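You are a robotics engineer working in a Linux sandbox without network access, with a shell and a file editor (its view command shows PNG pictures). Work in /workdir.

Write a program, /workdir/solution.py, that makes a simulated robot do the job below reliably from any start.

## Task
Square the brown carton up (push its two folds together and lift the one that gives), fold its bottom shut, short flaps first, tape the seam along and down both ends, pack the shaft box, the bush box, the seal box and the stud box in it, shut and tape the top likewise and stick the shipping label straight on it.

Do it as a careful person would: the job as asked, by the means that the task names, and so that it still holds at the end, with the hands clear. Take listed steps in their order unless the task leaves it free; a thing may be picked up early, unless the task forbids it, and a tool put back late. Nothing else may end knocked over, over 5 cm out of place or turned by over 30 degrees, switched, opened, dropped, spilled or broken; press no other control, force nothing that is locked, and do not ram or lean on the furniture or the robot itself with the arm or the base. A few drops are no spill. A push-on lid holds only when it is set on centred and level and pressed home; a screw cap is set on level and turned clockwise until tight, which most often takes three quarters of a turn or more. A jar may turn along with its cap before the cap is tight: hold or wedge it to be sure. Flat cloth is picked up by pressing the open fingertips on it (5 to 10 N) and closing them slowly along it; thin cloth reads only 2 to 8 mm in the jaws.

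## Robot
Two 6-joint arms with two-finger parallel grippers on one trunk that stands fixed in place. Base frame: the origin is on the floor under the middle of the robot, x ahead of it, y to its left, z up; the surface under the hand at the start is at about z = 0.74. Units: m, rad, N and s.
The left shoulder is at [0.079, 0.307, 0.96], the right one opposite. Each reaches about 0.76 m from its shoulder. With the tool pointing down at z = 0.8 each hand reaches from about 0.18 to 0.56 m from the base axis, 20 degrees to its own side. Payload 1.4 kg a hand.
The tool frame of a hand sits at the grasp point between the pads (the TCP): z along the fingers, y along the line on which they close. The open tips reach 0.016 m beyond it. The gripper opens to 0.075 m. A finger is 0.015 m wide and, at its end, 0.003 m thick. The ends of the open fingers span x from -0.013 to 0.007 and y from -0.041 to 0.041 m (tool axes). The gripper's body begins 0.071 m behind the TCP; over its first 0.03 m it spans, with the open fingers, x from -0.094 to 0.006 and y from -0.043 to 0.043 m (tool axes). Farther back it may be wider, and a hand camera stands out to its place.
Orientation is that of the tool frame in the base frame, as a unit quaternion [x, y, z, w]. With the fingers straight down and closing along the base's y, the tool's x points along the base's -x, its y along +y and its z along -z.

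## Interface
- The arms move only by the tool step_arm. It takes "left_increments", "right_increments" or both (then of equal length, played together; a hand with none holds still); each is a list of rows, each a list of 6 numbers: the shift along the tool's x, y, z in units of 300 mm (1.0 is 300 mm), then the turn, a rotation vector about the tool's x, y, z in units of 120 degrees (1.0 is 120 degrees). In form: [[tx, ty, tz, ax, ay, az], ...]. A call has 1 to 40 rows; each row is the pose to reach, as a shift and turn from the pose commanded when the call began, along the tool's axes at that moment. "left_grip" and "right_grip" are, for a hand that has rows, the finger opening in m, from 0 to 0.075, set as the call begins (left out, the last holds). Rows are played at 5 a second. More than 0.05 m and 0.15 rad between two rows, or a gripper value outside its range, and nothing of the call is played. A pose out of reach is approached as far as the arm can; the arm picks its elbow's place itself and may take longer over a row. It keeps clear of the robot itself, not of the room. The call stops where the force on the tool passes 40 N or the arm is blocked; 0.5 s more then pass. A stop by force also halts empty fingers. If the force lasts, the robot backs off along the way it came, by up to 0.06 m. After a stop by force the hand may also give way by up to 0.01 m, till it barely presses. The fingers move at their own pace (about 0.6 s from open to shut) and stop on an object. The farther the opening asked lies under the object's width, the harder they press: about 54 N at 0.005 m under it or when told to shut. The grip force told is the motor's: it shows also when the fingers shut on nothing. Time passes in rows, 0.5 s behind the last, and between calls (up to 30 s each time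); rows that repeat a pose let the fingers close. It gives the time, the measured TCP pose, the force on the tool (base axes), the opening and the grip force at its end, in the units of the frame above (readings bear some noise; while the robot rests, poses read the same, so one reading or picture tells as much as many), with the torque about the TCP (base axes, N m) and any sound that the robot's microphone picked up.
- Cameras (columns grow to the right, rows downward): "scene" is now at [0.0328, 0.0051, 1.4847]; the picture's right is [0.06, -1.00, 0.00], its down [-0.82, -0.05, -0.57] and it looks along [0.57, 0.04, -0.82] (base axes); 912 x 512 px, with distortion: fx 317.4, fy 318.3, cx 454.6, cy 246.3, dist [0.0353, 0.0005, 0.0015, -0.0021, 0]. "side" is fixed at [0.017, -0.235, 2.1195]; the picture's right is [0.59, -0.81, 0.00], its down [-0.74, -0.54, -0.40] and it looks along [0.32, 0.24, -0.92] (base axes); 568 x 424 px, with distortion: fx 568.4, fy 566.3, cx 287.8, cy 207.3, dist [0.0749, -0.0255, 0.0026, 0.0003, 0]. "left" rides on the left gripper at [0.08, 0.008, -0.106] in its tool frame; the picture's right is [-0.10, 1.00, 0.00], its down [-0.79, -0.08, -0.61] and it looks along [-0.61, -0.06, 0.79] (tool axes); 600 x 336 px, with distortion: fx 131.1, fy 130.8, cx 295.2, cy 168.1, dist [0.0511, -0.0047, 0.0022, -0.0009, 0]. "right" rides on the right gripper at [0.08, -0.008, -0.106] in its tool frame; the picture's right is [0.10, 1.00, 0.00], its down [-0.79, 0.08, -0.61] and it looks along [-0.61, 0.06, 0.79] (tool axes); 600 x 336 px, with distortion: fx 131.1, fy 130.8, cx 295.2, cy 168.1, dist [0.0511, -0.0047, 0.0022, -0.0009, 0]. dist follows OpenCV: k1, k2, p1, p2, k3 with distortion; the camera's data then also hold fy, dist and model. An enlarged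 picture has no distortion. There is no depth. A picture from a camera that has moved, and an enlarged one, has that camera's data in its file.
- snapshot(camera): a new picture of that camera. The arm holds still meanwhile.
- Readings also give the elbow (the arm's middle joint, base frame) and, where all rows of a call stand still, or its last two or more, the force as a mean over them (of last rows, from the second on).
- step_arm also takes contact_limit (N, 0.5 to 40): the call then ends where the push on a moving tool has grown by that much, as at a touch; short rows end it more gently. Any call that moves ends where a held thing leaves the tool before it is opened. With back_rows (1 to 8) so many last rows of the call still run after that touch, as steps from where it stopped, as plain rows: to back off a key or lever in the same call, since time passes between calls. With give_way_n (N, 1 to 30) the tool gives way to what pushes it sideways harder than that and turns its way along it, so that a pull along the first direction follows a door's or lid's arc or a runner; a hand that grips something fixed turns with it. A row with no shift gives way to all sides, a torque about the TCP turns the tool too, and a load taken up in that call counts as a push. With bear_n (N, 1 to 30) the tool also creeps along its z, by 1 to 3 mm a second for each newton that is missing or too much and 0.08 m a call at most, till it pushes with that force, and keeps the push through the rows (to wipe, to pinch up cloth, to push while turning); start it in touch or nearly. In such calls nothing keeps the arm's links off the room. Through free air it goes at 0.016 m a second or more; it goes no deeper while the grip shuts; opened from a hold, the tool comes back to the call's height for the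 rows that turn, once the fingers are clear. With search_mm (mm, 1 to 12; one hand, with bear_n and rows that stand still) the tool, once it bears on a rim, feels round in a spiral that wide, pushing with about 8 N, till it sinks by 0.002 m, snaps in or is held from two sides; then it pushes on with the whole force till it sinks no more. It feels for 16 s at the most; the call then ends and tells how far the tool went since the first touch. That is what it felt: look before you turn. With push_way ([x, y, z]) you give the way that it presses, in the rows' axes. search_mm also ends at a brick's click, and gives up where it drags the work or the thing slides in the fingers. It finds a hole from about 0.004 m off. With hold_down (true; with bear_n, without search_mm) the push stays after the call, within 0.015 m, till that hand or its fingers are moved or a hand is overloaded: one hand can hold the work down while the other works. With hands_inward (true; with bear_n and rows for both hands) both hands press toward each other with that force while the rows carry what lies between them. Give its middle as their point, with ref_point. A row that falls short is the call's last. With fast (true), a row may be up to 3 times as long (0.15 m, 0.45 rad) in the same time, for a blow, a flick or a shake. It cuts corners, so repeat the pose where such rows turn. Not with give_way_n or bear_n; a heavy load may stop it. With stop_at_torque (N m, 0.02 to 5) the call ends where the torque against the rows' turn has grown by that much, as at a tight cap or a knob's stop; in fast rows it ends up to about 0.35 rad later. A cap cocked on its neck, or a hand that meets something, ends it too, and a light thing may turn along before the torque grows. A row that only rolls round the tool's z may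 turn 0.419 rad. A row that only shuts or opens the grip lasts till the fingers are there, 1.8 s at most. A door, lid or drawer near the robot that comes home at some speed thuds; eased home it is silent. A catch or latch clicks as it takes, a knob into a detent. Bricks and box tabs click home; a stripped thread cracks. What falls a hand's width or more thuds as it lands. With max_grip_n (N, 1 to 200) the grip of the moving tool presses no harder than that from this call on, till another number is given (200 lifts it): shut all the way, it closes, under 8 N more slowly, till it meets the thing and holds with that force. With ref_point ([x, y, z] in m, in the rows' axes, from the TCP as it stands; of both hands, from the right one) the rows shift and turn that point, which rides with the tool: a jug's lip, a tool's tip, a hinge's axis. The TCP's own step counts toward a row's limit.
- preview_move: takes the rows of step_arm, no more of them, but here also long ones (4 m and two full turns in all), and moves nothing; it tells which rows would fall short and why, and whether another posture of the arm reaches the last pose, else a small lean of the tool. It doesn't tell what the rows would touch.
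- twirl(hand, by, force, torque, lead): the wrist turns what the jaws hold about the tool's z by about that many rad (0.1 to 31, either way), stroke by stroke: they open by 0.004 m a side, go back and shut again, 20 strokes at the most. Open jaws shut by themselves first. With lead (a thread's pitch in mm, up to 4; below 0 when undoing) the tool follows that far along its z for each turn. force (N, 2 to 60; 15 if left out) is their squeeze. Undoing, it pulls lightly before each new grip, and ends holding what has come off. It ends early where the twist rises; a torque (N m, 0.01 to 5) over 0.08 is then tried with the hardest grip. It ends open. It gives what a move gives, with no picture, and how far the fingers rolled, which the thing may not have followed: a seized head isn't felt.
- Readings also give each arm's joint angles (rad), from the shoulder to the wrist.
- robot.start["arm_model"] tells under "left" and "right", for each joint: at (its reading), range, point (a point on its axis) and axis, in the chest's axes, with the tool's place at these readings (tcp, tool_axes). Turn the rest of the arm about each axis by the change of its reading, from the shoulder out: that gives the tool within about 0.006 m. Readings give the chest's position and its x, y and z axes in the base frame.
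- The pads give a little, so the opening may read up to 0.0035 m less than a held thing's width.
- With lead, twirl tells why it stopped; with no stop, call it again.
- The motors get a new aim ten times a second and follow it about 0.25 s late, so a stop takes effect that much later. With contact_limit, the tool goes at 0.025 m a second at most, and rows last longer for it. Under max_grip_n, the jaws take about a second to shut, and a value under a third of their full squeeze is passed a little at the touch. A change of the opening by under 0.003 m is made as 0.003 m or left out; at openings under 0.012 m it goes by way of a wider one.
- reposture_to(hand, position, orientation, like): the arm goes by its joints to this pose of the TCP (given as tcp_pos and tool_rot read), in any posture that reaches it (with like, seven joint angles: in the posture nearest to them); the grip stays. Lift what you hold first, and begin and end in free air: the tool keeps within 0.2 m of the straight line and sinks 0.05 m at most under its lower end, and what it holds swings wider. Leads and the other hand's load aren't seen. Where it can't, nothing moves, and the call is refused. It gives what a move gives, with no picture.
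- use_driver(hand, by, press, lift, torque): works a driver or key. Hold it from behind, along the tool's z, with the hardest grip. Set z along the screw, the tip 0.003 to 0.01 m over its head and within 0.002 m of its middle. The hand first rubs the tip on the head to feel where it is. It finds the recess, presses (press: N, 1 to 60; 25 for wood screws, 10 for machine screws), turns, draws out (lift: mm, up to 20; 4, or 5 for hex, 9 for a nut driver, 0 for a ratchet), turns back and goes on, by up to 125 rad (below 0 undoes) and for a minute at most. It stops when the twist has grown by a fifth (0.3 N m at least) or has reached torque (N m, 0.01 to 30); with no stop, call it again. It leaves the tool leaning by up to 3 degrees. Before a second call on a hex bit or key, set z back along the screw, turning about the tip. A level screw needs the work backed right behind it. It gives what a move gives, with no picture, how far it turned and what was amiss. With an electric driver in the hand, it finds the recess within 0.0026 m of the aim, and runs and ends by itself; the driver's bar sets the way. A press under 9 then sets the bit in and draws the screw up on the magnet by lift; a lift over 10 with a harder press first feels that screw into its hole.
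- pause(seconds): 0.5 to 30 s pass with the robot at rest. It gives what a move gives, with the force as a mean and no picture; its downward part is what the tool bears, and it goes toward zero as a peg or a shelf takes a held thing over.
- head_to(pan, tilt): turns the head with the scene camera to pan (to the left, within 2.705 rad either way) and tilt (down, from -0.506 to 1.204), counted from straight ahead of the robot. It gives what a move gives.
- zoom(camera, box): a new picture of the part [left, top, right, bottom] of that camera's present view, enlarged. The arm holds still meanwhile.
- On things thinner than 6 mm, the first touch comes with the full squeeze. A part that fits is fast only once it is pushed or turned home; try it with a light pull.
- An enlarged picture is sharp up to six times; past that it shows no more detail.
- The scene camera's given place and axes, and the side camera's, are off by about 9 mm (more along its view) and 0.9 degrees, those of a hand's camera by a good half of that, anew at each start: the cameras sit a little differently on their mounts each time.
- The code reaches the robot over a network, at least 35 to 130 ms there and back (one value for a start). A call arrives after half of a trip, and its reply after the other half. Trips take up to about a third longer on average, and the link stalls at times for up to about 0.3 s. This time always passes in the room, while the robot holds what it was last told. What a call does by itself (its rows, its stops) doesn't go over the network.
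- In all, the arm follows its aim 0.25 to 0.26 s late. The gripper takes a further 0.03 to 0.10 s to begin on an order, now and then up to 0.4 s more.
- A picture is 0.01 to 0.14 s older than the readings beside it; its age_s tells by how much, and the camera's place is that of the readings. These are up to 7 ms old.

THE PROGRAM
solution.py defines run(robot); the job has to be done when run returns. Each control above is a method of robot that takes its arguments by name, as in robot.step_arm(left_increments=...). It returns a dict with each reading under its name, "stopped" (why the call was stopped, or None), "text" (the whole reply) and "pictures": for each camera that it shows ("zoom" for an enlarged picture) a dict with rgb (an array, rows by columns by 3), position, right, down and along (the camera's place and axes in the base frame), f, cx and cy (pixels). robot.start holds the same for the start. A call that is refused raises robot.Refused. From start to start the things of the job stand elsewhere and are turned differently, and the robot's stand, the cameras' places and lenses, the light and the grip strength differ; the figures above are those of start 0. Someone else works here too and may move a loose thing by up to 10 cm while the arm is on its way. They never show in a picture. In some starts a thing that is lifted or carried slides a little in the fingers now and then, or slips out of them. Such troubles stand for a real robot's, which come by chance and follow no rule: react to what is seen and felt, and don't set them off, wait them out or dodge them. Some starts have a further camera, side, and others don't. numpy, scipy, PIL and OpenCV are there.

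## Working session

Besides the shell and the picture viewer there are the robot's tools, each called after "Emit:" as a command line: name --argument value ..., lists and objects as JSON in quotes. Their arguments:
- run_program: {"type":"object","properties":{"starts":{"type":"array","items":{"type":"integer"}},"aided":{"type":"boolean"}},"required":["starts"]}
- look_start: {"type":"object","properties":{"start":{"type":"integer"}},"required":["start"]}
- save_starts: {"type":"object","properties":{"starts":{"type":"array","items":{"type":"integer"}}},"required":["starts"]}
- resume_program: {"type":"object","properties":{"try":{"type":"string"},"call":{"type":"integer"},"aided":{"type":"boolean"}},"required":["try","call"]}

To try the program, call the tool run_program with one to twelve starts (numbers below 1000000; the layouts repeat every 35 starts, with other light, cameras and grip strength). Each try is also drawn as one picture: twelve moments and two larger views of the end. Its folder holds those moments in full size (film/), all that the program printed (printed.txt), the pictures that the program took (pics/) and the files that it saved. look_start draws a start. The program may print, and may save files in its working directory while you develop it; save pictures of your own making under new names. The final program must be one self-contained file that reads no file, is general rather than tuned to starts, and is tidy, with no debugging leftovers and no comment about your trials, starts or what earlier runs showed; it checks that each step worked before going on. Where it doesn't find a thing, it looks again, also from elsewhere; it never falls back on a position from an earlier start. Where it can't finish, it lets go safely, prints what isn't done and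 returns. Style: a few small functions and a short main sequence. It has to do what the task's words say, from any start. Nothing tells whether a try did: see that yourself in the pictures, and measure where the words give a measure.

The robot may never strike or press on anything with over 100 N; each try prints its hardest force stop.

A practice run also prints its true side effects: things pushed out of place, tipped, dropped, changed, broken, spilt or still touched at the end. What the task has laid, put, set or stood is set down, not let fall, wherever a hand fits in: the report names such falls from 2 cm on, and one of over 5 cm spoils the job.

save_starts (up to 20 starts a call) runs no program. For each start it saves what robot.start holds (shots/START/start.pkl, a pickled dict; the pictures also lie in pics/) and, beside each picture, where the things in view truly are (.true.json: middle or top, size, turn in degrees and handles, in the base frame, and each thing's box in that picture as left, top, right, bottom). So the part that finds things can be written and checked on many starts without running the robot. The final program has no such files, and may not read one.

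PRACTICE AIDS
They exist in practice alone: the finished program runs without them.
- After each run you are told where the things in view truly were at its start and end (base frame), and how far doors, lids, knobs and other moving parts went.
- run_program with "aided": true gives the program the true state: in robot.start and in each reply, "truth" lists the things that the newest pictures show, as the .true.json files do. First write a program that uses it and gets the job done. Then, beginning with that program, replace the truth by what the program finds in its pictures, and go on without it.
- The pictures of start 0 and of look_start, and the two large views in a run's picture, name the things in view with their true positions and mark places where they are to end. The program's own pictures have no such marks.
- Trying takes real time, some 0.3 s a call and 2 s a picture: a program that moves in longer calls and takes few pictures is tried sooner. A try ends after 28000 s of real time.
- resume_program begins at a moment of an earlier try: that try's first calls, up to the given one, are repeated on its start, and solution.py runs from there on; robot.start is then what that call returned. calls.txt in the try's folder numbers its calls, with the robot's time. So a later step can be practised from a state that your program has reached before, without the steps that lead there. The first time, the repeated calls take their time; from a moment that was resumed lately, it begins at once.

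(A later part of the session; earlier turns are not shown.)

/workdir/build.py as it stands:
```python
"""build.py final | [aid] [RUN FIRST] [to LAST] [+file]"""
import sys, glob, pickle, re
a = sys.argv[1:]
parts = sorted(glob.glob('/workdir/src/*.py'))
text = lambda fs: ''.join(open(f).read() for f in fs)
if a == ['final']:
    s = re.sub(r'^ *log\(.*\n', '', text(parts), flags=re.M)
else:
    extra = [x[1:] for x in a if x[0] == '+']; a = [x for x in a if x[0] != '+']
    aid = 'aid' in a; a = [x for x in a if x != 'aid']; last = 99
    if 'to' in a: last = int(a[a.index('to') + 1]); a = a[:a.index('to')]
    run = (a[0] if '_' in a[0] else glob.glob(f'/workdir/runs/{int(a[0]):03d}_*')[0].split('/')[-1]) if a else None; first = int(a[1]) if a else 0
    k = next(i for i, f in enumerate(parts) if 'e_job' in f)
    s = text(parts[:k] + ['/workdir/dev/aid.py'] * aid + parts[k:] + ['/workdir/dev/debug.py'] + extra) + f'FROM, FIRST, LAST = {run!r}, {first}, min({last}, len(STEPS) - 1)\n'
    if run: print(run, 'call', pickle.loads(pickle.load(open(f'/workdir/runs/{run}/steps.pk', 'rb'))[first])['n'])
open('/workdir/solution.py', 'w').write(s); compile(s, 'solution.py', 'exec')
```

View /workdir/v/a.png

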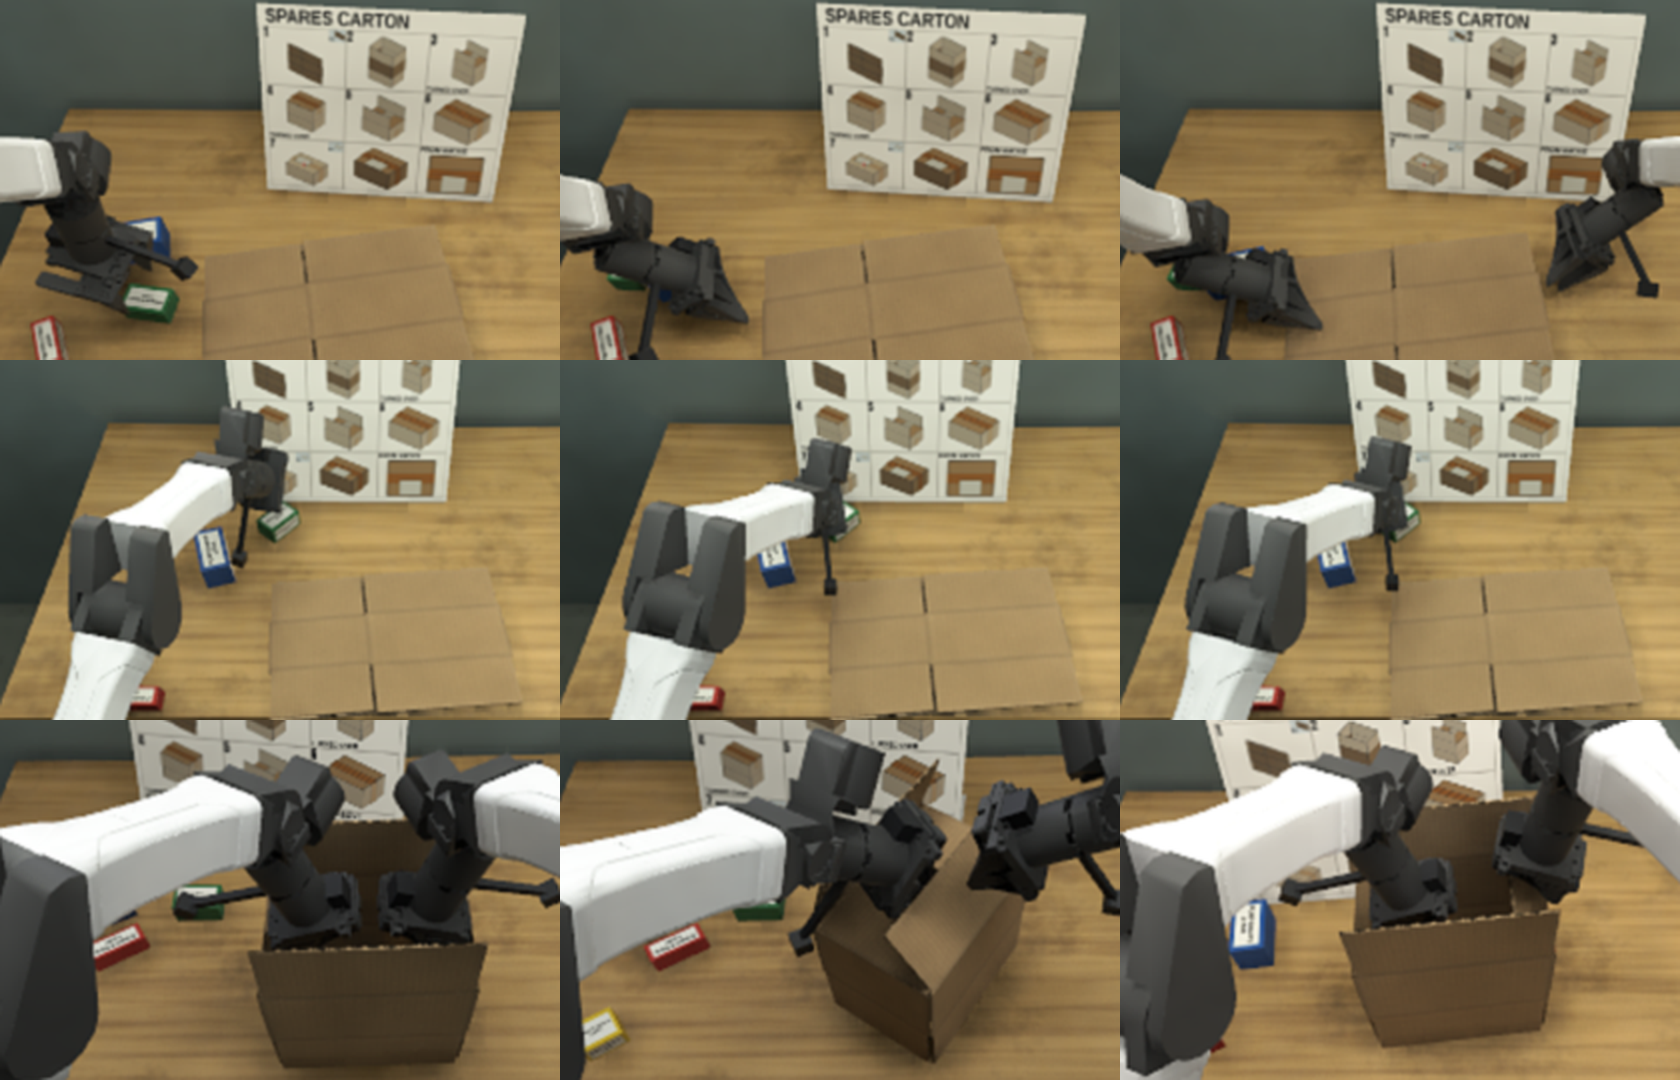

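```bash
cd /workdir && wc -l src/*.py dev/*.py build.py && cat src/a_kin.py && cat src/b_rig.py
```

```text
   254 src/a_kin.py
   163 src/b_rig.py
    48 src/c_things.py
    72 src/d_see.py
   880 src/e_job.py
    82 dev/aid.py
    16 dev/cases.py
    21 dev/col.py
    37 dev/debug.py
   108 dev/dry.py
   146 dev/dv.py
    86 dev/ex.py
    69 dev/kin.py
    13 dev/lib.py
    31 dev/ov.py
    30 dev/plan.py
    18 dev/tops.py
    12 dev/x_crack.py
    14 dev/x_data.py
     5 dev/x_label.py
    13 dev/x_probe.py
    10 dev/x_t.py
    16 build.py
  2144 total
"""Squares a flat carton, tapes its bottom, packs four boxes, tapes its top and labels it."""
import re

import cv2
import numpy as np
from scipy import ndimage
from scipy.optimize import least_squares
from scipy.spatial.transform import Rotation

# ---------------------------------------------------------------- geometry

X, Y, Z = np.eye(3)
TABLE = 0.74
HANDS = ('left', 'right')
SIGN = {'left': 1, 'right': -1}


class Trouble(Exception):
    """A step did not work."""


def unit(v):
    return np.asarray(v, float) / np.linalg.norm(v)


def turn(axis, degrees):
    return Rotation.from_rotvec(np.radians(degrees) * unit(axis)).as_matrix()


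def pose(p=(0, 0, 0), R=np.eye(3)):
    T = np.eye(4)
    T[:3, :3], T[:3, 3] = R, p
    return T


def flat(x, y, yaw, z=TABLE):
    return pose([x, y, z], turn(Z, yaw))


def yaw_of(T):
    return np.degrees(np.arctan2(T[1, 0], T[0, 0]))


def wrap(degrees, period=360):
    return (degrees + period / 2) % period - period / 2


def put(T, points):
    return np.asarray(points, float) @ T[:3, :3].T + T[:3, 3]


def moved(T, shift):
    return pose(T[:3, 3] + shift, T[:3, :3])


def backed(T, distance):
    return moved(T, -distance * T[:3, 2])


def axes(z, x):
    z = unit(z)
    x = unit(x - np.dot(x, z) * z)
    return np.column_stack([x, np.cross(z, x), z])


def aim(azimuth, lean=0, roll=0):
    """Tool pointing down, then leant toward the azimuth, with the camera on the other side."""
    return turn(Z, azimuth) @ turn(Y, -lean) @ axes(-Z, -X) @ turn(Z, roll)


def tip(p, R):
    """Tool pose with the fingertips at p."""
    return pose(np.asarray(p, float) - 0.016 * R[:, 2], R)


def tip_of(T):
    return put(T, 0.016 * Z)


def gap(A, B):
    return np.linalg.norm(A[:3, 3] - B[:3, 3]), Rotation.from_matrix(A[:3, :3].T @ B[:3, :3]).magnitude()


def between(A, B, s):
    step = Rotation.from_matrix(A[:3, :3].T @ B[:3, :3]).as_rotvec()
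    return pose(A[:3, 3] + s * (B[:3, 3] - A[:3, 3]), A[:3, :3] @ Rotation.from_rotvec(s * step).as_matrix())


# ---------------------------------------------------------------- the arms

LOW = np.array([-1.9, -1.536, 0.44, -1.536, -1.536, -2.059])
HIGH = np.array([1.9, 2.059, 3.054, 1.536, 1.536, 2.059])
STIFFNESS = np.array([80., 80, 80, 10, 10, 10])
UPPER, FORE, CRANK, WRIST, PALM = 0.264, 0.2522, 0.2402, 0.0739, np.array([0.044, 0, 0.1664])


def shoulder(hand):
    return np.array([0.06, 0.3 * SIGN[hand], 0.96])


def joints(hand, T):
    """Joint angles for a tool pose; out of reach, those of the stretched arm."""
    p = put(T, -PALM) - shoulder(hand)
    yaw = np.arctan2(p[1], p[0])
    x, _, z = (turn(Z, -np.degrees(yaw)) @ T[:3, :3]).T
    pitch = (np.arctan2(z[0], z[2]) + 0.5) % (2 * np.pi) - 0.5
    r, h = np.hypot(p[0], p[1]) - 0.02 - WRIST * np.sin(pitch), p[2] - WRIST * np.cos(pitch)
    c = np.clip((r * r + h * h - UPPER ** 2 - FORE ** 2) / (2 * UPPER * FORE), -1, 1)
    lift = np.arctan2(r, h) - np.arctan2(FORE * np.sqrt(1 - c * c), UPPER + FORE * c)
    elbow = np.arccos(c) + CRANK
    x0 = np.array([np.cos(pitch), 0, -np.sin(pitch)])
    roll = np.arctan2(np.cross(x0, x) @ z, x0 @ x)
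    return np.array([yaw, lift, elbow, pitch - lift - elbow, np.arcsin(np.clip(z[1], -1, 1)), roll])


def margin(hand, poses):
    """Least distance of the joints from their limits over these poses."""
    q = np.array([joints(hand, T) for T in np.reshape(poses, (-1, 4, 4))])
    return min((q - LOW).min(), (HIGH - q).min())


def chain(hand, q):
    """Shoulder, elbow and both wrist points, and the tool pose, for rows of joint angles."""
    yaw, lift, elbow, pitch, swing, roll = np.atleast_2d(q).T
    out = np.column_stack([np.cos(yaw), np.sin(yaw), 0 * yaw])
    points = [shoulder(hand) + 0.02 * out]
    for length, a in ((UPPER, lift), (FORE, lift + elbow - CRANK), (WRIST, lift + elbow + pitch)):
        points.append(points[-1] + length * (np.sin(a)[:, None] * out + np.cos(a)[:, None] * Z))
    R = (Rotation.from_euler('ZYX', np.column_stack([yaw, lift + elbow + pitch, -swing]))
         * Rotation.from_rotvec(roll[:, None] * Z)).as_matrix()
    T = np.tile(np.eye(4), (len(yaw), 1, 1))
    T[:, :3, :3], T[:, :3, 3] = R, points[-1] + R @ PALM
    return np.stack(points, 1), T


def tool(hand, q):
    return chain(hand, q)[1][0]


def jacobian(hand, q, point):
    T = chain(hand, np.vstack([q, q + 1e-5 * np.eye(6)]))[1]
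    places = (T @ np.linalg.inv(T[0]) @ np.r_[point, 1])[:, :3]
    return (places[1:] - places[0]).T / 1e-5


def lead_for(hand, T, force, point=None):
    """How far the commands of the soft joints must lead for the hand to push with this force."""
    return jacobian(hand, joints(hand, T), tip_of(T) if point is None else point).T @ force / STIFFNESS


def force_of(hand, T, lead, point=None):
    weight = np.array([1, 1, 1, 3, 3, 3.])
    J = jacobian(hand, joints(hand, T), tip_of(T) if point is None else point)
    return np.linalg.lstsq(J.T * weight[:, None], STIFFNESS * lead * weight, rcond=None)[0]


def pushing(hand, T, force, point=None):
    """The command under which the hand stands at T and pushes with this force."""
    return tool(hand, joints(hand, T) + lead_for(hand, T, force, point))


# ---------------------------------------------------------------- keeping clear

def rod(a, b, radius, count):
    """Balls (x, y, z, radius) in a row."""
    return np.c_[np.linspace(a, b, count), np.full(count, radius)]


def hand_balls(opening):
    balls = [rod([x, -0.027, -0.084], [x, 0.027, -0.084], 0.017, 3) for x in (-0.01, -0.044, -0.078)]
    balls += [rod([-0.044, 0, -0.12], [-0.044, 0, -0.15], 0.032, 2), rod([0.02, 0, -0.113], [0.06, 0, -0.118], 0.009, 3),
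              rod([0.09, 0, -0.122], [0.09, 0, -0.122], 0.019, 1)]
    for side in (1, -1):
        near, far = side * (opening / 2 + 0.002), side * (opening / 2 + 0.011)
        balls += [rod([0, near, 0.011], [-0.002, far, -0.06], 0.005, 6),
                  rod([-0.004, near, 0.011], [-0.079, far, -0.063], 0.005, 7)]
    return np.vstack(balls)


def arm_balls(hand, q, riding):
    """Balls of the arm and of all that rides with its tool, for rows of joint angles."""
    points, T = chain(hand, q)
    parts = []
    for link, radius, shares in ((0, 0.045, (0.4, 0.6, 0.8, 1)), (1, 0.04, (0.15, 0.3, 0.45, 0.6, 0.75, 0.9)), (2, 0.038, (0, 0.5, 1))):
        for s in shares:
            parts.append(np.c_[points[:, link] + s * (points[:, link + 1] - points[:, link]), np.full(len(T), radius)])
    carried = np.einsum('nij,bj->nbi', T[:, :3, :3], riding[:, :3]) + T[:, None, :3, 3]
    radii = np.broadcast_to(riding[:, 3:], carried.shape[:2] + (1,))
    return np.concatenate([np.stack(parts, 1), np.concatenate([carried, radii], 2)], 1)


def block(T, low, high):
    """An obstacle that spans from low to high in the frame T."""
    return T @ pose(np.add(low, high) / 2), np.subtract(high, low) / 2


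def clearance(balls, blocks, others=None):
    """Least free distance of each row of balls."""
    least = np.full(len(balls), 1.0)
    for T, half in blocks:
        d = np.abs((balls[..., :3] - T[:3, 3]) @ T[:3, :3]) - half
        d = np.linalg.norm(np.maximum(d, 0), axis=-1) + np.minimum(d.max(-1), 0) - balls[..., 3]
        least = np.minimum(least, d.min(1))
    if others is not None:
        a, b = balls[..., :3], others[:, :3]
        d = np.sqrt(np.abs((a * a).sum(-1)[..., None] + (b * b).sum(-1) - 2 * a @ b.T))
        least = np.minimum(least, (d - balls[..., 3:] - others[:, 3]).min((1, 2)))
    return least


BODY = [block(pose(), [-0.07, -0.41, 0.8], [0.16, 0.41, 0.89]), block(pose(), [-0.07, -0.04, 0.8], [0.01, 0.04, 1.5])]
LEVER = np.array([0.45, 0.45, 0.35, 0.25, 0.2, 0.12])


def route(start, goal, clear, room=0.03):
    """Joint angles to pass from start to goal; clear tells the free distance for rows of them."""
    ends = np.array([start, goal])
    at_ends = clear(ends) - 0.002

    def length(a, b):
        return np.linalg.norm((a - b) * LEVER, axis=-1)

    def free(a, b):
        q = np.linspace(a, b, int(length(a, b) / 0.012) + 2)
        return (clear(q) >= np.minimum(room, (at_ends + 0.1 * length(q[:, None], ends)).min(1))).all()

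    if free(start, goal):
        return [goal]
    chance = np.random.default_rng(0)
    trees = [[[start]], [[goal]]]
    for n in range(1500):
        mine, other = trees[n % 2], trees[1 - n % 2]
        spread = chance.choice([0.03, 0.07, 0.15])
        q = np.clip(chance.choice(ends + np.outer([1, -1], goal - start) * chance.random() ** 2 / 2)
                    + chance.normal(0, spread, 6) / LEVER / 1.5, LOW + 0.08, HIGH - 0.08)
        branch = min(mine, key=lambda b: length(b[-1], q))
        if not free(branch[-1], q):
            continue
        mine.append(branch + [q])
        facing = min(other, key=lambda b: length(b[-1], q))
        if free(q, facing[-1]):
            return shortened((mine[-1] + facing[::-1])[::1 - 2 * (n % 2)], free)[1:]
    raise Trouble('the arm found no free way')


def shortened(path, free):
    for _ in range(3):
        path = [path[0]] + [q for a, b in zip(path, path[1:]) for q in np.linspace(a, b, 4)[1:]]
        kept, i = [path[0]], 0
        while i < len(path) - 1:
            i = next((k for k in range(len(path) - 1, i + 1, -1) if free(path[i], path[k])), i + 1)
            kept.append(path[i])
        path = kept[::-1]
    return path[::-1]


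# ---------------------------------------------------------------- moving

NOTHING = np.zeros((0, 4))


def increments(steps):
    return np.c_[steps[:, :3, 3] / 0.3, Rotation.from_matrix(steps[:, :3, :3]).as_rotvec() / np.radians(120)].tolist()


class Rig:
    """The robot, with what it was last told and what is known of the room."""

    def __init__(self, robot):
        self.robot, self.now = robot, dict(robot.start)
        self.told = {hand: self.at(hand) for hand in HANDS}
        self.lead = {hand: np.zeros(6) for hand in HANDS}
        self.load = {hand: NOTHING for hand in HANDS}
        self.blocks, self.places, self.heard = {}, {}, ''
        self.mount, self.adrift = np.eye(4), set(HANDS)

    def call(self, name, **arguments):
        reply = getattr(self.robot, name)(**arguments)
        self.now.update(reply)
        self.heard += str(reply.get('heard') or '')
        return reply

    def at(self, hand):
        return pose(self.now[hand + '_tcp_pos'], Rotation.from_quat(self.now[hand + '_tool_rot']).as_matrix())

    def opening(self, hand):
        return self.now[hand + '_opening']

    def force(self, hand, point=None):
        """The hand's push, reckoned from how far it lags behind its command."""
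        return force_of(hand, self.at(hand), joints(hand, self.told[hand]) - joints(hand, self.at(hand)), point)

    def play(self, rows, grip=None, **options):
        """Runs the hands through their rows of poses; False if they were stopped."""
        count = max(map(len, rows.values()))
        for first in range(0, count, 40):
            arguments = dict(options)
            for hand, poses in rows.items():
                poses = (poses + poses[-1:] * count)[first:min(count, first + 40)]
                arguments[hand + '_increments'] = increments(np.linalg.inv(self.told[hand]) @ np.array(poses))
                if first == 0 and hand in (grip or {}):
                    arguments[hand + '_grip'] = float(grip[hand])
                self.told[hand] = poses[-1]
            reply = self.call('step_arm', **arguments)
            if reply['stopped'] or any('out of reach' in key for key in reply):
                self.told.update({hand: self.at(hand) for hand in rows})
                self.adrift = set(HANDS)
                row = re.search(r'row (\d+)', reply['stopped'] or '')
                self.rest = {hand: (poses + poses[-1:] * count)[first + int(row[1]) - 1 if row else count - 1:count] for hand, poses in rows.items()}
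                return False
        return True

    def insist(self, goals, step):
        """A move that goes on where a stop has cut it short, as card that slips along the fingers does."""
        return self.move(goals, step) or any(self.move(self.rest, 1.5 * step) for _ in range(3))

    def move(self, goals, step=0.025, grip=None, wait=0, **options):
        """Straight moves through the poses that goals gives for each hand, the hands in step."""
        goals = {hand: [self.told[hand]] + list(np.reshape(poses, (-1, 4, 4))) for hand, poses in goals.items()}
        rows = {hand: [] for hand in goals}
        for legs in zip(*(zip(poses, poses[1:]) for poses in goals.values())):
            count = int(max(max(d / step, a / min(0.12, 6 * step)) for d, a in (gap(*leg) for leg in legs))) + 1
            for hand, leg in zip(goals, legs):
                rows[hand] += [between(*leg, (i + 1) / count) for i in range(count)]
        return self.play({hand: poses + poses[-1:] * wait for hand, poses in rows.items()}, grip, **options)

    def shift(self, step=0.02, **shifts):
        """Moves hands from where they truly are, which ends any push."""
        for hand in shifts:
            self.lead[hand] = np.zeros(6)
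        self.move({hand: [self.at(hand), moved(self.at(hand), shift)] for hand, shift in shifts.items()}, step)

    def grip(self, hand, opening, force=200):
        self.play({hand: [self.told[hand]] * (3 if force == 200 else 7)}, {hand: opening}, max_grip_n=force)
        return self.opening(hand)

    def track(self, goals, cap=8, tries=1, step=0.02, grip=None):
        """Goes through the poses with the commands leading by the arms' lag, up to cap newtons; gives the last miss."""
        for poses in zip(*(np.reshape(poses, (-1, 4, 4)) for poses in goals.values())):
            aims = dict(zip(goals, poses))
            for _ in range(tries):
                self.move({hand: tool(hand, joints(hand, T) + self.lead[hand]) for hand, T in aims.items()}, step, grip)
                for hand, T in aims.items():
                    lead = self.lead[hand] + joints(hand, T) - joints(hand, self.at(hand))
                    self.lead[hand] = lead * min(1, cap / (np.linalg.norm(force_of(hand, T, lead)) + 1e-9))
                miss = max(gap(self.at(hand), T)[0] for hand, T in aims.items())
                if miss < 0.003:
                    break
        return miss

    def riding(self, hand, opening=None):
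        return np.vstack([hand_balls(self.opening(hand) if opening is None else opening), self.load[hand]])

    def obstacles(self, ignore=()):
        return BODY + [b for name, blocks in self.blocks.items() if name not in ignore for b in blocks]

    def rate(self, hand, poses, ignore=(), opening=0.0, load=NOTHING):
        """Least room to spare over these poses, in m; a tenth of a radian in a joint counts as 0.01."""
        q = np.array([joints(hand, T) for T in np.reshape(poses, (-1, 4, 4))])
        spare = 0.1 * min((q - LOW).min(), (HIGH - q).min())
        if spare < -0.012:
            return spare
        riding = np.vstack([hand_balls(opening), load])
        return min(spare, clearance(arm_balls(hand, q, riding), self.obstacles(ignore)).min())

    def anchor(self, hand):
        """Tells the hand where it is, since its command is not known exactly after a stop."""
        T = self.at(hand)
        try:
            self.call('reposture_to', hand=hand, position=T[:3, 3].tolist(), orientation=Rotation.from_matrix(T[:3, :3]).as_quat().tolist(),
                      like=list(self.now[hand + '_joint angles']))
        except self.robot.Refused as refusal:
            log('refused', refusal)
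            return
        self.told[hand] = T
        self.adrift.discard(hand)

    def allows(self, hand, T):
        """Whether the robot itself lets the hand come to this pose from ahead and above."""
        steps = np.linalg.inv(self.told[hand]) @ np.array([moved(T, [0.1, 0, 0.1]), moved(T, [0.04, 0, 0.04]), T])
        return "robot's body" not in self.robot.preview_move(**{hand + '_increments': increments(steps)})['text']

    def travel(self, hand, goal, opening=None, step=0.04):
        """Goes round everything to the goal."""
        if margin(hand, goal) < -0.21:
            raise Trouble('a place is out of reach')
        other = HANDS[hand == 'left']
        others = arm_balls(other, joints(other, self.at(other)), self.riding(other))[0]
        riding, self.lead[hand] = np.vstack([self.riding(hand), self.riding(hand, opening)]), np.zeros(6)
        for extra in (0, 0.02, 0.04):
            if hand in self.adrift:
                self.anchor(hand)
            blocks = self.obstacles() + [(T, half + extra) for T, half in BODY]
            q, rows = joints(hand, self.told[hand]), []
            for via in route(q, np.clip(joints(hand, goal), LOW + 0.03, HIGH - 0.03), lambda q: clearance(arm_balls(hand, q, riding), blocks, others)):
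                probe = chain(hand, np.linspace(q, via, 21))[1]
                count = int(20 * max(max(d / step, a / 0.13) for d, a in map(gap, probe, probe[1:]))) + 1
                rows += list(chain(hand, np.linspace(q, via, count + 1)[1:])[1]) + [probe[-1]]
                q = via
            if self.play({hand: rows}, None if opening is None else {hand: opening}) or gap(self.at(hand), goal)[0] < 0.015:
                return
        raise Trouble('an arm was stopped on its way')

    def retire(self, *hands):
        """Takes the hands out of the camera's way."""
        for hand in hands or HANDS:
            T = pose([0.2, 0.63 * SIGN[hand], 1.0], aim(55 * SIGN[hand], 8))
            if gap(self.at(hand), T)[0] > 0.03:
                self.travel(hand, T)


def best(options, score, least=0.002, what='room'):
    """The option with the highest score."""
    top, choice = max(((score(option), option) for option in options), key=lambda pair: pair[0], default=(-1, None))
    if top < least:
        raise Trouble(f'there is no {what}')
    return choice
```

```bash
cd /workdir && cat src/c_things.py src/d_see.py && cat /tmp/all.txt | head -80
```

```text
# ---------------------------------------------------------------- the things

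# The carton's frame lies on the table under the middle of its walls, x across it and y along its seam.
LENGTH, WIDTH, DEPTH, FLAP = 0.122, 0.087, 0.0505, 0.086   # half sizes of the walls, and a flap's length
CREASE = {'bottom': FLAP + 2 * DEPTH, 'top': 2 * DEPTH + 0.002}   # height of the long creases with that end up
BOXES = {'shaft box': (0.096, 0.052, 0.05), 'bush box': (0.072, 0.046, 0.034),
         'seal box': (0.056, 0.05, 0.026), 'stud box': (0.084, 0.032, 0.028)}
SHAPES = {name: [([-a / 2, -b / 2, 0], [a / 2, b / 2, c])] for name, (a, b, c) in BOXES.items()}
SHAPES.update({
    'gun': [([-0.154, -0.03, 0.01], [-0.02, -0.004, 0.048]), ([-0.02, -0.05, 0], [0.096, 0.063, 0.058]),
            ([0.09, -0.064, 0], [0.154, -0.015, 0.058])],
    'feeder': [([-0.085, -0.062, 0], [0.062, 0.062, 0.077])],
    'flat': [([-0.137, -0.292, 0], [0.137, 0.122, 0.014])],
    'lying': [([-0.137, -0.125, 0], [0.137, 0.125, 0.178])]})
for end, height in CREASE.items():
    walls = ([-0.09, -0.125, 0], [0.09, 0.125, height + 0.003])
    SHAPES[end + ' shut'] = [walls]
    SHAPES[end + ' ajar'] = [(walls[0], [0.09, 0.125, height + 0.06])]
    SHAPES[end + ' open'] = [([-0.09, -0.125, 0], [0.09, 0.125, height + FLAP])]

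# The gun's frame lies under its middle as it rests on its side, x from the handle toward the roller.
ROLLER, HANDLE = np.array([0.141, -0.05, 0.029]), np.array([-0.05, -0.0168, 0.025])
GUN_BALLS = np.vstack([rod([-0.14, -0.0168, 0.029], [-0.03, -0.0168, 0.029], 0.018, 6),
                       rod([0.141, -0.05, 0.013], [0.141, -0.05, 0.045], 0.0125, 3),
                       rod([0.08, -0.03, 0.013], [0.125, -0.04, 0.013], 0.012, 3)]
                      + [rod([0.04 + 0.033 * np.cos(a), 0.0075 + 0.033 * np.sin(a), 0.024],
                             [0.04 + 0.033 * np.cos(a), 0.0075 + 0.033 * np.sin(a), 0.035], 0.024, 2)
                         for a in np.arange(8) * np.pi / 4])


def balls_of(name, T=np.eye(4)):
    """Balls that fill the gun or a box, whose frame is T."""
    if name == 'gun':
        balls = GUN_BALLS
    else:
        a, b, c = BOXES[name]
        balls = np.vstack([rod([0.012 - a / 2, y, z], [a / 2 - 0.012, y, z], 0.013, 4)
                           for y in (0.012 - b / 2, b / 2 - 0.012) for z in (0.013, c - 0.012)])
    return np.c_[put(T, balls[:, :3]), balls[:, 3]]


def note(rig, name, T, shape=None):
    """Keeps where a thing is, for the arms to go round it."""
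    rig.places[name] = T
    rig.blocks[name] = [block(T, *corners) for corners in SHAPES[shape or name]]
    return T


# ---------------------------------------------------------------- seeing

class View:
    """A picture with its camera."""

    def __init__(self, picture, error=np.eye(4)):
        self.rgb = np.asarray(picture['rgb'])
        self.eye = pose(picture['position'], np.column_stack([picture[k] for k in ('right', 'down', 'along')])) @ error
        self.focus = np.array([picture['f'], picture.get('fy', picture['f'])])
        self.middle = np.array([picture['cx'], picture['cy']])
        self.lens = np.array(picture.get('dist', np.zeros(5)), float)

    def pixels(self, points):
        d = (np.asarray(points, float) - self.eye[:3, 3]) @ self.eye[:3, :3]
        x, y = d[..., 0] / d[..., 2], d[..., 1] / d[..., 2]
        k1, k2, p1, p2, k3 = self.lens
        r = x * x + y * y
        s = 1 + r * (k1 + r * (k2 + r * k3))
        bent = np.stack([x * s + 2 * p1 * x * y + p2 * (r + 2 * x * x), y * s + p1 * (r + 2 * y * y) + 2 * p2 * x * y], -1)
        return self.middle + self.focus * bent

    def plan(self, z, step=0.002, corner=(0.1, -0.85), size=(0.95, 1.7)):
        """The picture laid on a level plane, and where each of its pixels lies."""
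        xs, ys = (np.arange(c, c + s, step) for c, s in zip(corner, size))
        points = np.stack([*np.meshgrid(xs, ys, indexing='ij'), np.full((len(xs), len(ys)), z)], -1)
        uv = self.pixels(points).astype(np.float32)
        return cv2.remap(self.rgb, uv[..., 0], uv[..., 1], cv2.INTER_LINEAR), points[..., :2]


def look(rig, point=None, radius=None):
    """A new head picture, enlarged round the point if one is given."""
    if point is None:
        rig.wide = rig.call('snapshot', camera='scene')['pictures']['scene']
        return View(rig.wide, rig.mount)
    wide = View(rig.wide, rig.mount)
    height, width = wide.rgb.shape[:2]
    half = min(height / 2, wide.focus[1] * radius / np.linalg.norm(point - wide.eye[:3, 3])) * np.array([width / height, 1])
    middle = np.clip(wide.pixels(point), half, [width, height] - half)
    box = [int(round(v)) for v in (*(middle - half), *(middle + half))]
    return View(rig.call('zoom', camera='scene', box=box)['pictures']['zoom'], rig.mount)


def colours(rgb):
    """Hue in degrees, saturation and brightness."""
    return np.moveaxis(cv2.cvtColor(cv2.GaussianBlur(rgb, (0, 0), 0.8).astype(np.float32) / 255, cv2.COLOR_RGB2HSV), -1, 0)


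def patches(mask, least=1):
    """The connected parts of a mask, the largest first."""
    labels, _ = ndimage.label(mask)
    sizes = np.bincount(labels.ravel())
    return [labels == i for i in np.argsort(-sizes) if i and sizes[i] >= least]


def find_table(rig, view):
    """The table's edges and the leaflet that stands on it."""
    rgb, places = view.plan(TABLE, 0.004)
    hue, saturation, value = colours(rgb)
    wood = ndimage.binary_opening((abs(hue - 40) < 22) & (saturation > 0.25), iterations=2)
    top = places[patches(wood)[0]]
    near = np.percentile(top[:, 0], 0.3) + 0.012
    right, left = np.percentile(top[top[:, 0] < near + 0.4, 1], [0.2, 99.8])
    rig.table = block(pose(), [near, right, -2], [near + 0.7, left, 0])
    rig.blocks['table'] = [block(pose(), [near - 0.02, right, 0.6], [1.2, left, TABLE])]
    pale = (saturation < 0.5 * np.median(saturation[wood])) & (value > np.median(value[wood])) & (places[..., 0] > near + 0.35)
    sheet = places[patches(ndimage.binary_opening(ndimage.binary_closing(pale, iterations=2), iterations=2))[0]]
    foot = np.percentile(sheet[:, 0], 1)
    right, left = np.percentile(sheet[sheet[:, 0] < foot + 0.06, 1], [1, 99])
    rig.blocks['leaflet'] = [block(pose([foot - 0.005, 0, TABLE], turn(Y, 12)), [0, right - 0.01, 0], [0.12, left + 0.01, 0.29])]
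    log('table', near, rig.table[0][1, 3] + rig.table[1][1] * np.array([-1, 1]), 'leaflet', foot, right, left)
0 t 976 cpu 39 gun: 6, drag: 5, stud: 2, seal: 2, swin: 4, slid: 1, shaf: 1, bush: 1 (0.38,0.18,17) (0.45,0.12,14) (0.45,0.08,0) (0.45,-0.03,55)  l bush box -0.018 slide_box<pull_box; l bush box -0.004 travel<pick; arms 0.004 roll<tape
1 t 959 cpu 31 gun: 6, drag: 3, stud: 2, seal: 2, slid: 1, bush: 2, swin: 2, shaf: 1 (0.46,0.03,5) (0.45,0.00,0) (0.45,0.00,0) (0.51,-0.03,55)  
2 t 917 cpu 33 gun: 6, bush: 2, seal: 2, drag: 3, stud: 2, swin: 2, shaf: 2 (0.42,0.15,11) (0.45,0.00,0) (0.45,0.00,0) (0.48,-0.03,55)  arms 0.004 roll<tape
3 t 941 cpu 35 gun: 6, drag: 3, stud: 2, swin: 2, slid: 2, shaf: 1, bush: 1, seal: 1 (0.42,0.15,11) (0.45,0.00,0) (0.45,0.00,0) (0.48,-0.03,55)  l stud box -0.007 slide_box<pull_box; arms 0.004 roll<tape
4 t 941 cpu 32 gun: 6, bush: 2, drag: 3, stud: 2, seal: 2, shaf: 2, swin: 2 (0.38,0.15,11) (0.45,0.00,0) (0.45,0.00,0) (0.42,-0.03,55)  
5 t 929 cpu 31 gun: 6, drag: 3, stud: 2, bush: 2, slid: 2, swin: 2, shaf: 1, seal: 2 (0.42,0.15,11) (0.48,0.06,8) (0.48,0.06,8) (0.48,-0.03,55)  arms 0.004 roll<tape
6 t 928 cpu 30 gun: 6, seal: 2, drag: 3, shaf: 2, swin: 2, bush: 2, slid: 1, stud: 1 (0.44,0.03,5) (0.48,0.03,4) (0.48,0.03,4) (0.42,-0.03,55)  r feeder -0.003 meet_folds<crack_open
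7 t 949 cpu 32 gun: 6, slid: 2, drag: 3, stud: 2, bush: 2, shaf: 2, swin: 2, seal: 2 (0.46,0.03,5) (0.45,0.00,0) (0.45,0.00,0) (0.48,-0.03,55)  r joint3 -0.093 set_down<park_gun; r gun -0.013 meet_folds<crack_open; r joint4 -0.036 crack_open<square_up; arms 0.
8 t 914 cpu 25 gun: 6, drag: 3, stud: 2, seal: 2, swin: 2, slid: 1, shaf: 1, bush: 1 (0.42,0.15,11) (0.45,0.09,13) (0.45,0.09,13) (0.42,-0.03,55)  r joint3 -0.200 insist<fold_short_flaps; r joint3 -0.200 insist<let_go; l bush box -0.002 slide_box<pull_box
9 t 918 cpu 29 gun: 6, drag: 3, stud: 2, slid: 1, bush: 2, swin: 2, shaf: 1, seal: 1 (0.40,0.06,11) (0.45,0.00,0) (0.45,0.00,0) (0.42,-0.03,55)  
10 t 939 cpu 25 gun: 6, drag: 3, stud: 2, swin: 2, slid: 2, shaf: 1, bush: 1, seal: 1 (0.42,0.15,11) (0.45,0.03,4) (0.45,0.03,4) (0.51,-0.03,55)  r joint3 -0.033 crack_open<square_up; r feeder -0.003 turn_over<upend; l seal box -0.017 slide_box<pull_box
11 t 915 cpu 28 gun: 6, drag: 3, stud: 2, shaf: 2, swin: 2, slid: 2, bush: 1, seal: 1 (0.38,0.15,11) (0.45,0.00,0) (0.45,0.00,0) (0.42,-0.03,55)  
12 t 885 cpu 20 gun: 6, seal: 2, drag: 3, bush: 2, swin: 2, shaf: 1, stud: 1 (0.38,0.15,11) (0.42,0.03,5) (0.42,0.03,5) (0.42,-0.03,45)  arms -0.015 roll<tape; arms -0.005 roll<touch
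13 t 951 cpu 24 gun: 6, drag: 4, seal: 2, swin: 2, slid: 1, shaf: 2, bush: 1, stud: 1 (0.42,0.15,11) (0.45,0.06,9) (0.45,0.06,9) (0.51,-0.03,55)  r feeder -0.004 turn_over<upend; r feeder -0.003 travel<retire; l stud box -0.016 slide_box<pull_box
14 t 880 cpu 21 gun: 6, stud: 2, drag: 3, swin: 2, shaf: 1, bush: 1, seal: 1 (0.44,0.03,5) (0.48,0.03,4) (0.48,0.03,4) (0.42,-0.03,55)  
15 t 889 cpu 23 gun: 6, drag: 3, seal: 2, swin: 2, shaf: 1, bush: 1, stud: 1 (0.38,0.18,17) (0.39,0.12,17) (0.42,0.08,0) (0.42,-0.03,55)  r feeder -0.004 turn_over<upend; arms 0.004 roll<tape
16 t 929 cpu 26 gun: 6, drag: 3, seal: 2, bush: 2, shaf: 2, swin: 2, stud: 1 (0.40,0.03,5) (0.45,0.00,0) (0.45,0.00,0) (0.42,-0.03,55)  l joint3 -0.200 swing_to<fold_long_flaps
17 t 921 cpu 24 gun: 6, drag: 3, stud: 2, swin: 2, slid: 1, shaf: 1, bush: 1, seal: 1 (0.42,0.15,11) (0.45,0.00,0) (0.45,0.00,0) (0.48,-0.03,55)  arms 0.004 roll<tape
18 t 907 cpu 20 gun: 6, shaf: 2, drag: 3, stud: 2, seal: 2, swin: 2, bush: 1 (0.38,0.15,11) (0.45,0.03,4) (0.45,0.03,4) (0.42,-0.03,55)  
19 t 889 cpu 24 gun: 6, drag: 3, seal: 2, swin: 2, shaf: 1, bush: 1, stud: 1 (0.40,0.06,11) (0.45,0.00,0) (0.45,0.00,0) (0.42,-0.03,55)  
20 t 914 cpu 23 gun: 6, drag: 3, stud: 2, bush: 2, swin: 2, slid: 1, shaf: 1, seal: 1 (0.42,0.15,11) (0.45,0.03,4) (0.45,0.03,4) (0.45,-0.03,55)  arms 0.004 roll<tape
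21 t 49 cpu 3 gun: 2 FAIL 2 there is no room @best<choose_places<clear_table r joint3 -0.147 set_down<park_gun
22 t 886 cpu 22 gun: 6, drag: 3, shaf: 2, swin: 2, bush: 1, seal: 1, stud: 1 (0.40,0.06,11) (0.45,0.00,0) (0.45,0.00,0) (0.42,-0.03,55)  
23 t 888 cpu 24 gun: 6, drag: 3, swin: 2, slid: 1, shaf: 1, bush: 1, seal: 1, stud: 1 (0.40,0.15,17) (0.39,0.03,-1) (0.39,0.03,-1) (0.48,-0.03,55)  r feeder -0.003 meet_folds<crack_open; r feeder -0.005 crack_open<square_up; r feeder -0.006 turn_over<upend; ar
24 t 914 cpu 20 gun: 6, drag: 3, bush: 2, seal: 2, slid: 1, stud: 2, swin: 2, shaf: 1 (0.38,0.15,11) (0.45,0.03,4) (0.45,0.03,4) (0.42,-0.03,55)  
25 t 928 cpu 20 gun: 6, drag: 3, stud: 2, bush: 2, swin: 2, shaf: 1, seal: 2 (0.40,0.15,11) (0.45,0.00,0) (0.45,0.00,0) (0.42,-0.03,55)  
26 t 917 cpu 22 gun: 6, drag: 3, stud: 2, bush: 2, swin: 2, slid: 2, shaf: 1, seal: 1 (0.42,0.15,11) (0.45,0.00,0) (0.45,0.00,0) (0.42,-0.03,55)  l bush box -0.023 slide_box<pull_box; l bush box -0.003 travel<pick
27 t 925 cpu 23 gun: 6, drag: 3, stud: 2, shaf: 2, swin: 2, bush: 1, slid: 1, seal: 1 (0.42,0.15,11) (0.45,0.09,13) (0.45,0.09,13) (0.45,-0.03,55)  r joint3 -0.200 insist<fold_short_flaps; r joint3 -0.086 insist<let_go; arms 0.004 roll<tape
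28 t 919 cpu 23 gun: 6, drag: 5, seal: 2, bush: 2, swin: 2, shaf: 1, stud: 1 (0.38,0.18,17) (0.45,0.09,13) (0.45,0.09,13) (0.42,-0.03,55)  r joint3 -0.200 insist<fold_short_flaps; r joint3 -0.101 insist<let_go
29 t 886 cpu 21 gun: 6, drag: 3, bush: 2, swin: 2, slid: 1, shaf: 1, seal: 1, stud: 1 (0.46,0.03,5) (0.45,0.00,0) (0.45,0.00,0) (0.48,-0.03,55)  r gun -0.010 meet_folds<crack_open; arms 0.004 roll<tape
30 t 932 cpu 23 gun: 6, drag: 3, stud: 2, bush: 2, slid: 1, swin: 2, shaf: 2, seal: 1 (0.42,0.15,11) (0.48,0.06,8) (0.48,0.06,8) (0.51,-0.03,55)  
31 t 881 cpu 22 gun: 6, drag: 3, stud: 2, swin: 2, shaf: 1, bush: 1, slid: 1, seal: 1 (0.38,0.18,17) (0.45,0.00,0) (0.45,0.00,0) (0.42,-0.03,55)  
32 t 895 cpu 22 gun: 6, shaf: 2, drag: 3, seal: 2, swin: 2, bush: 1, stud: 1 (0.38,0.18,17) (0.48,0.06,8) (0.48,0.06,8) (0.42,-0.03,55)  r joint3 -0.200 insist<fold_short_flaps; r joint3 -0.090 insist<let_go
33 t 958 cpu 25 gun: 6, bush: 2, shaf: 2, drag: 3, stud: 2, seal: 2, swin: 2 (0.42,0.15,11) (0.45,0.00,0) (0.45,0.00,0) (0.42,-0.03,55)  
34 t 913 cpu 26 gun: 6, drag: 3, seal: 2, bush: 2, swin: 2, slid: 1, shaf: 1, stud: 1 (0.38,0.18,17) (0.42,0.12,12) (0.42,0.12,12) (0.42,-0.03,55)  r feeder -0.008 turn_over<upend; r feeder -0.006 travel<retire; arms 0.004 roll<tape
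```

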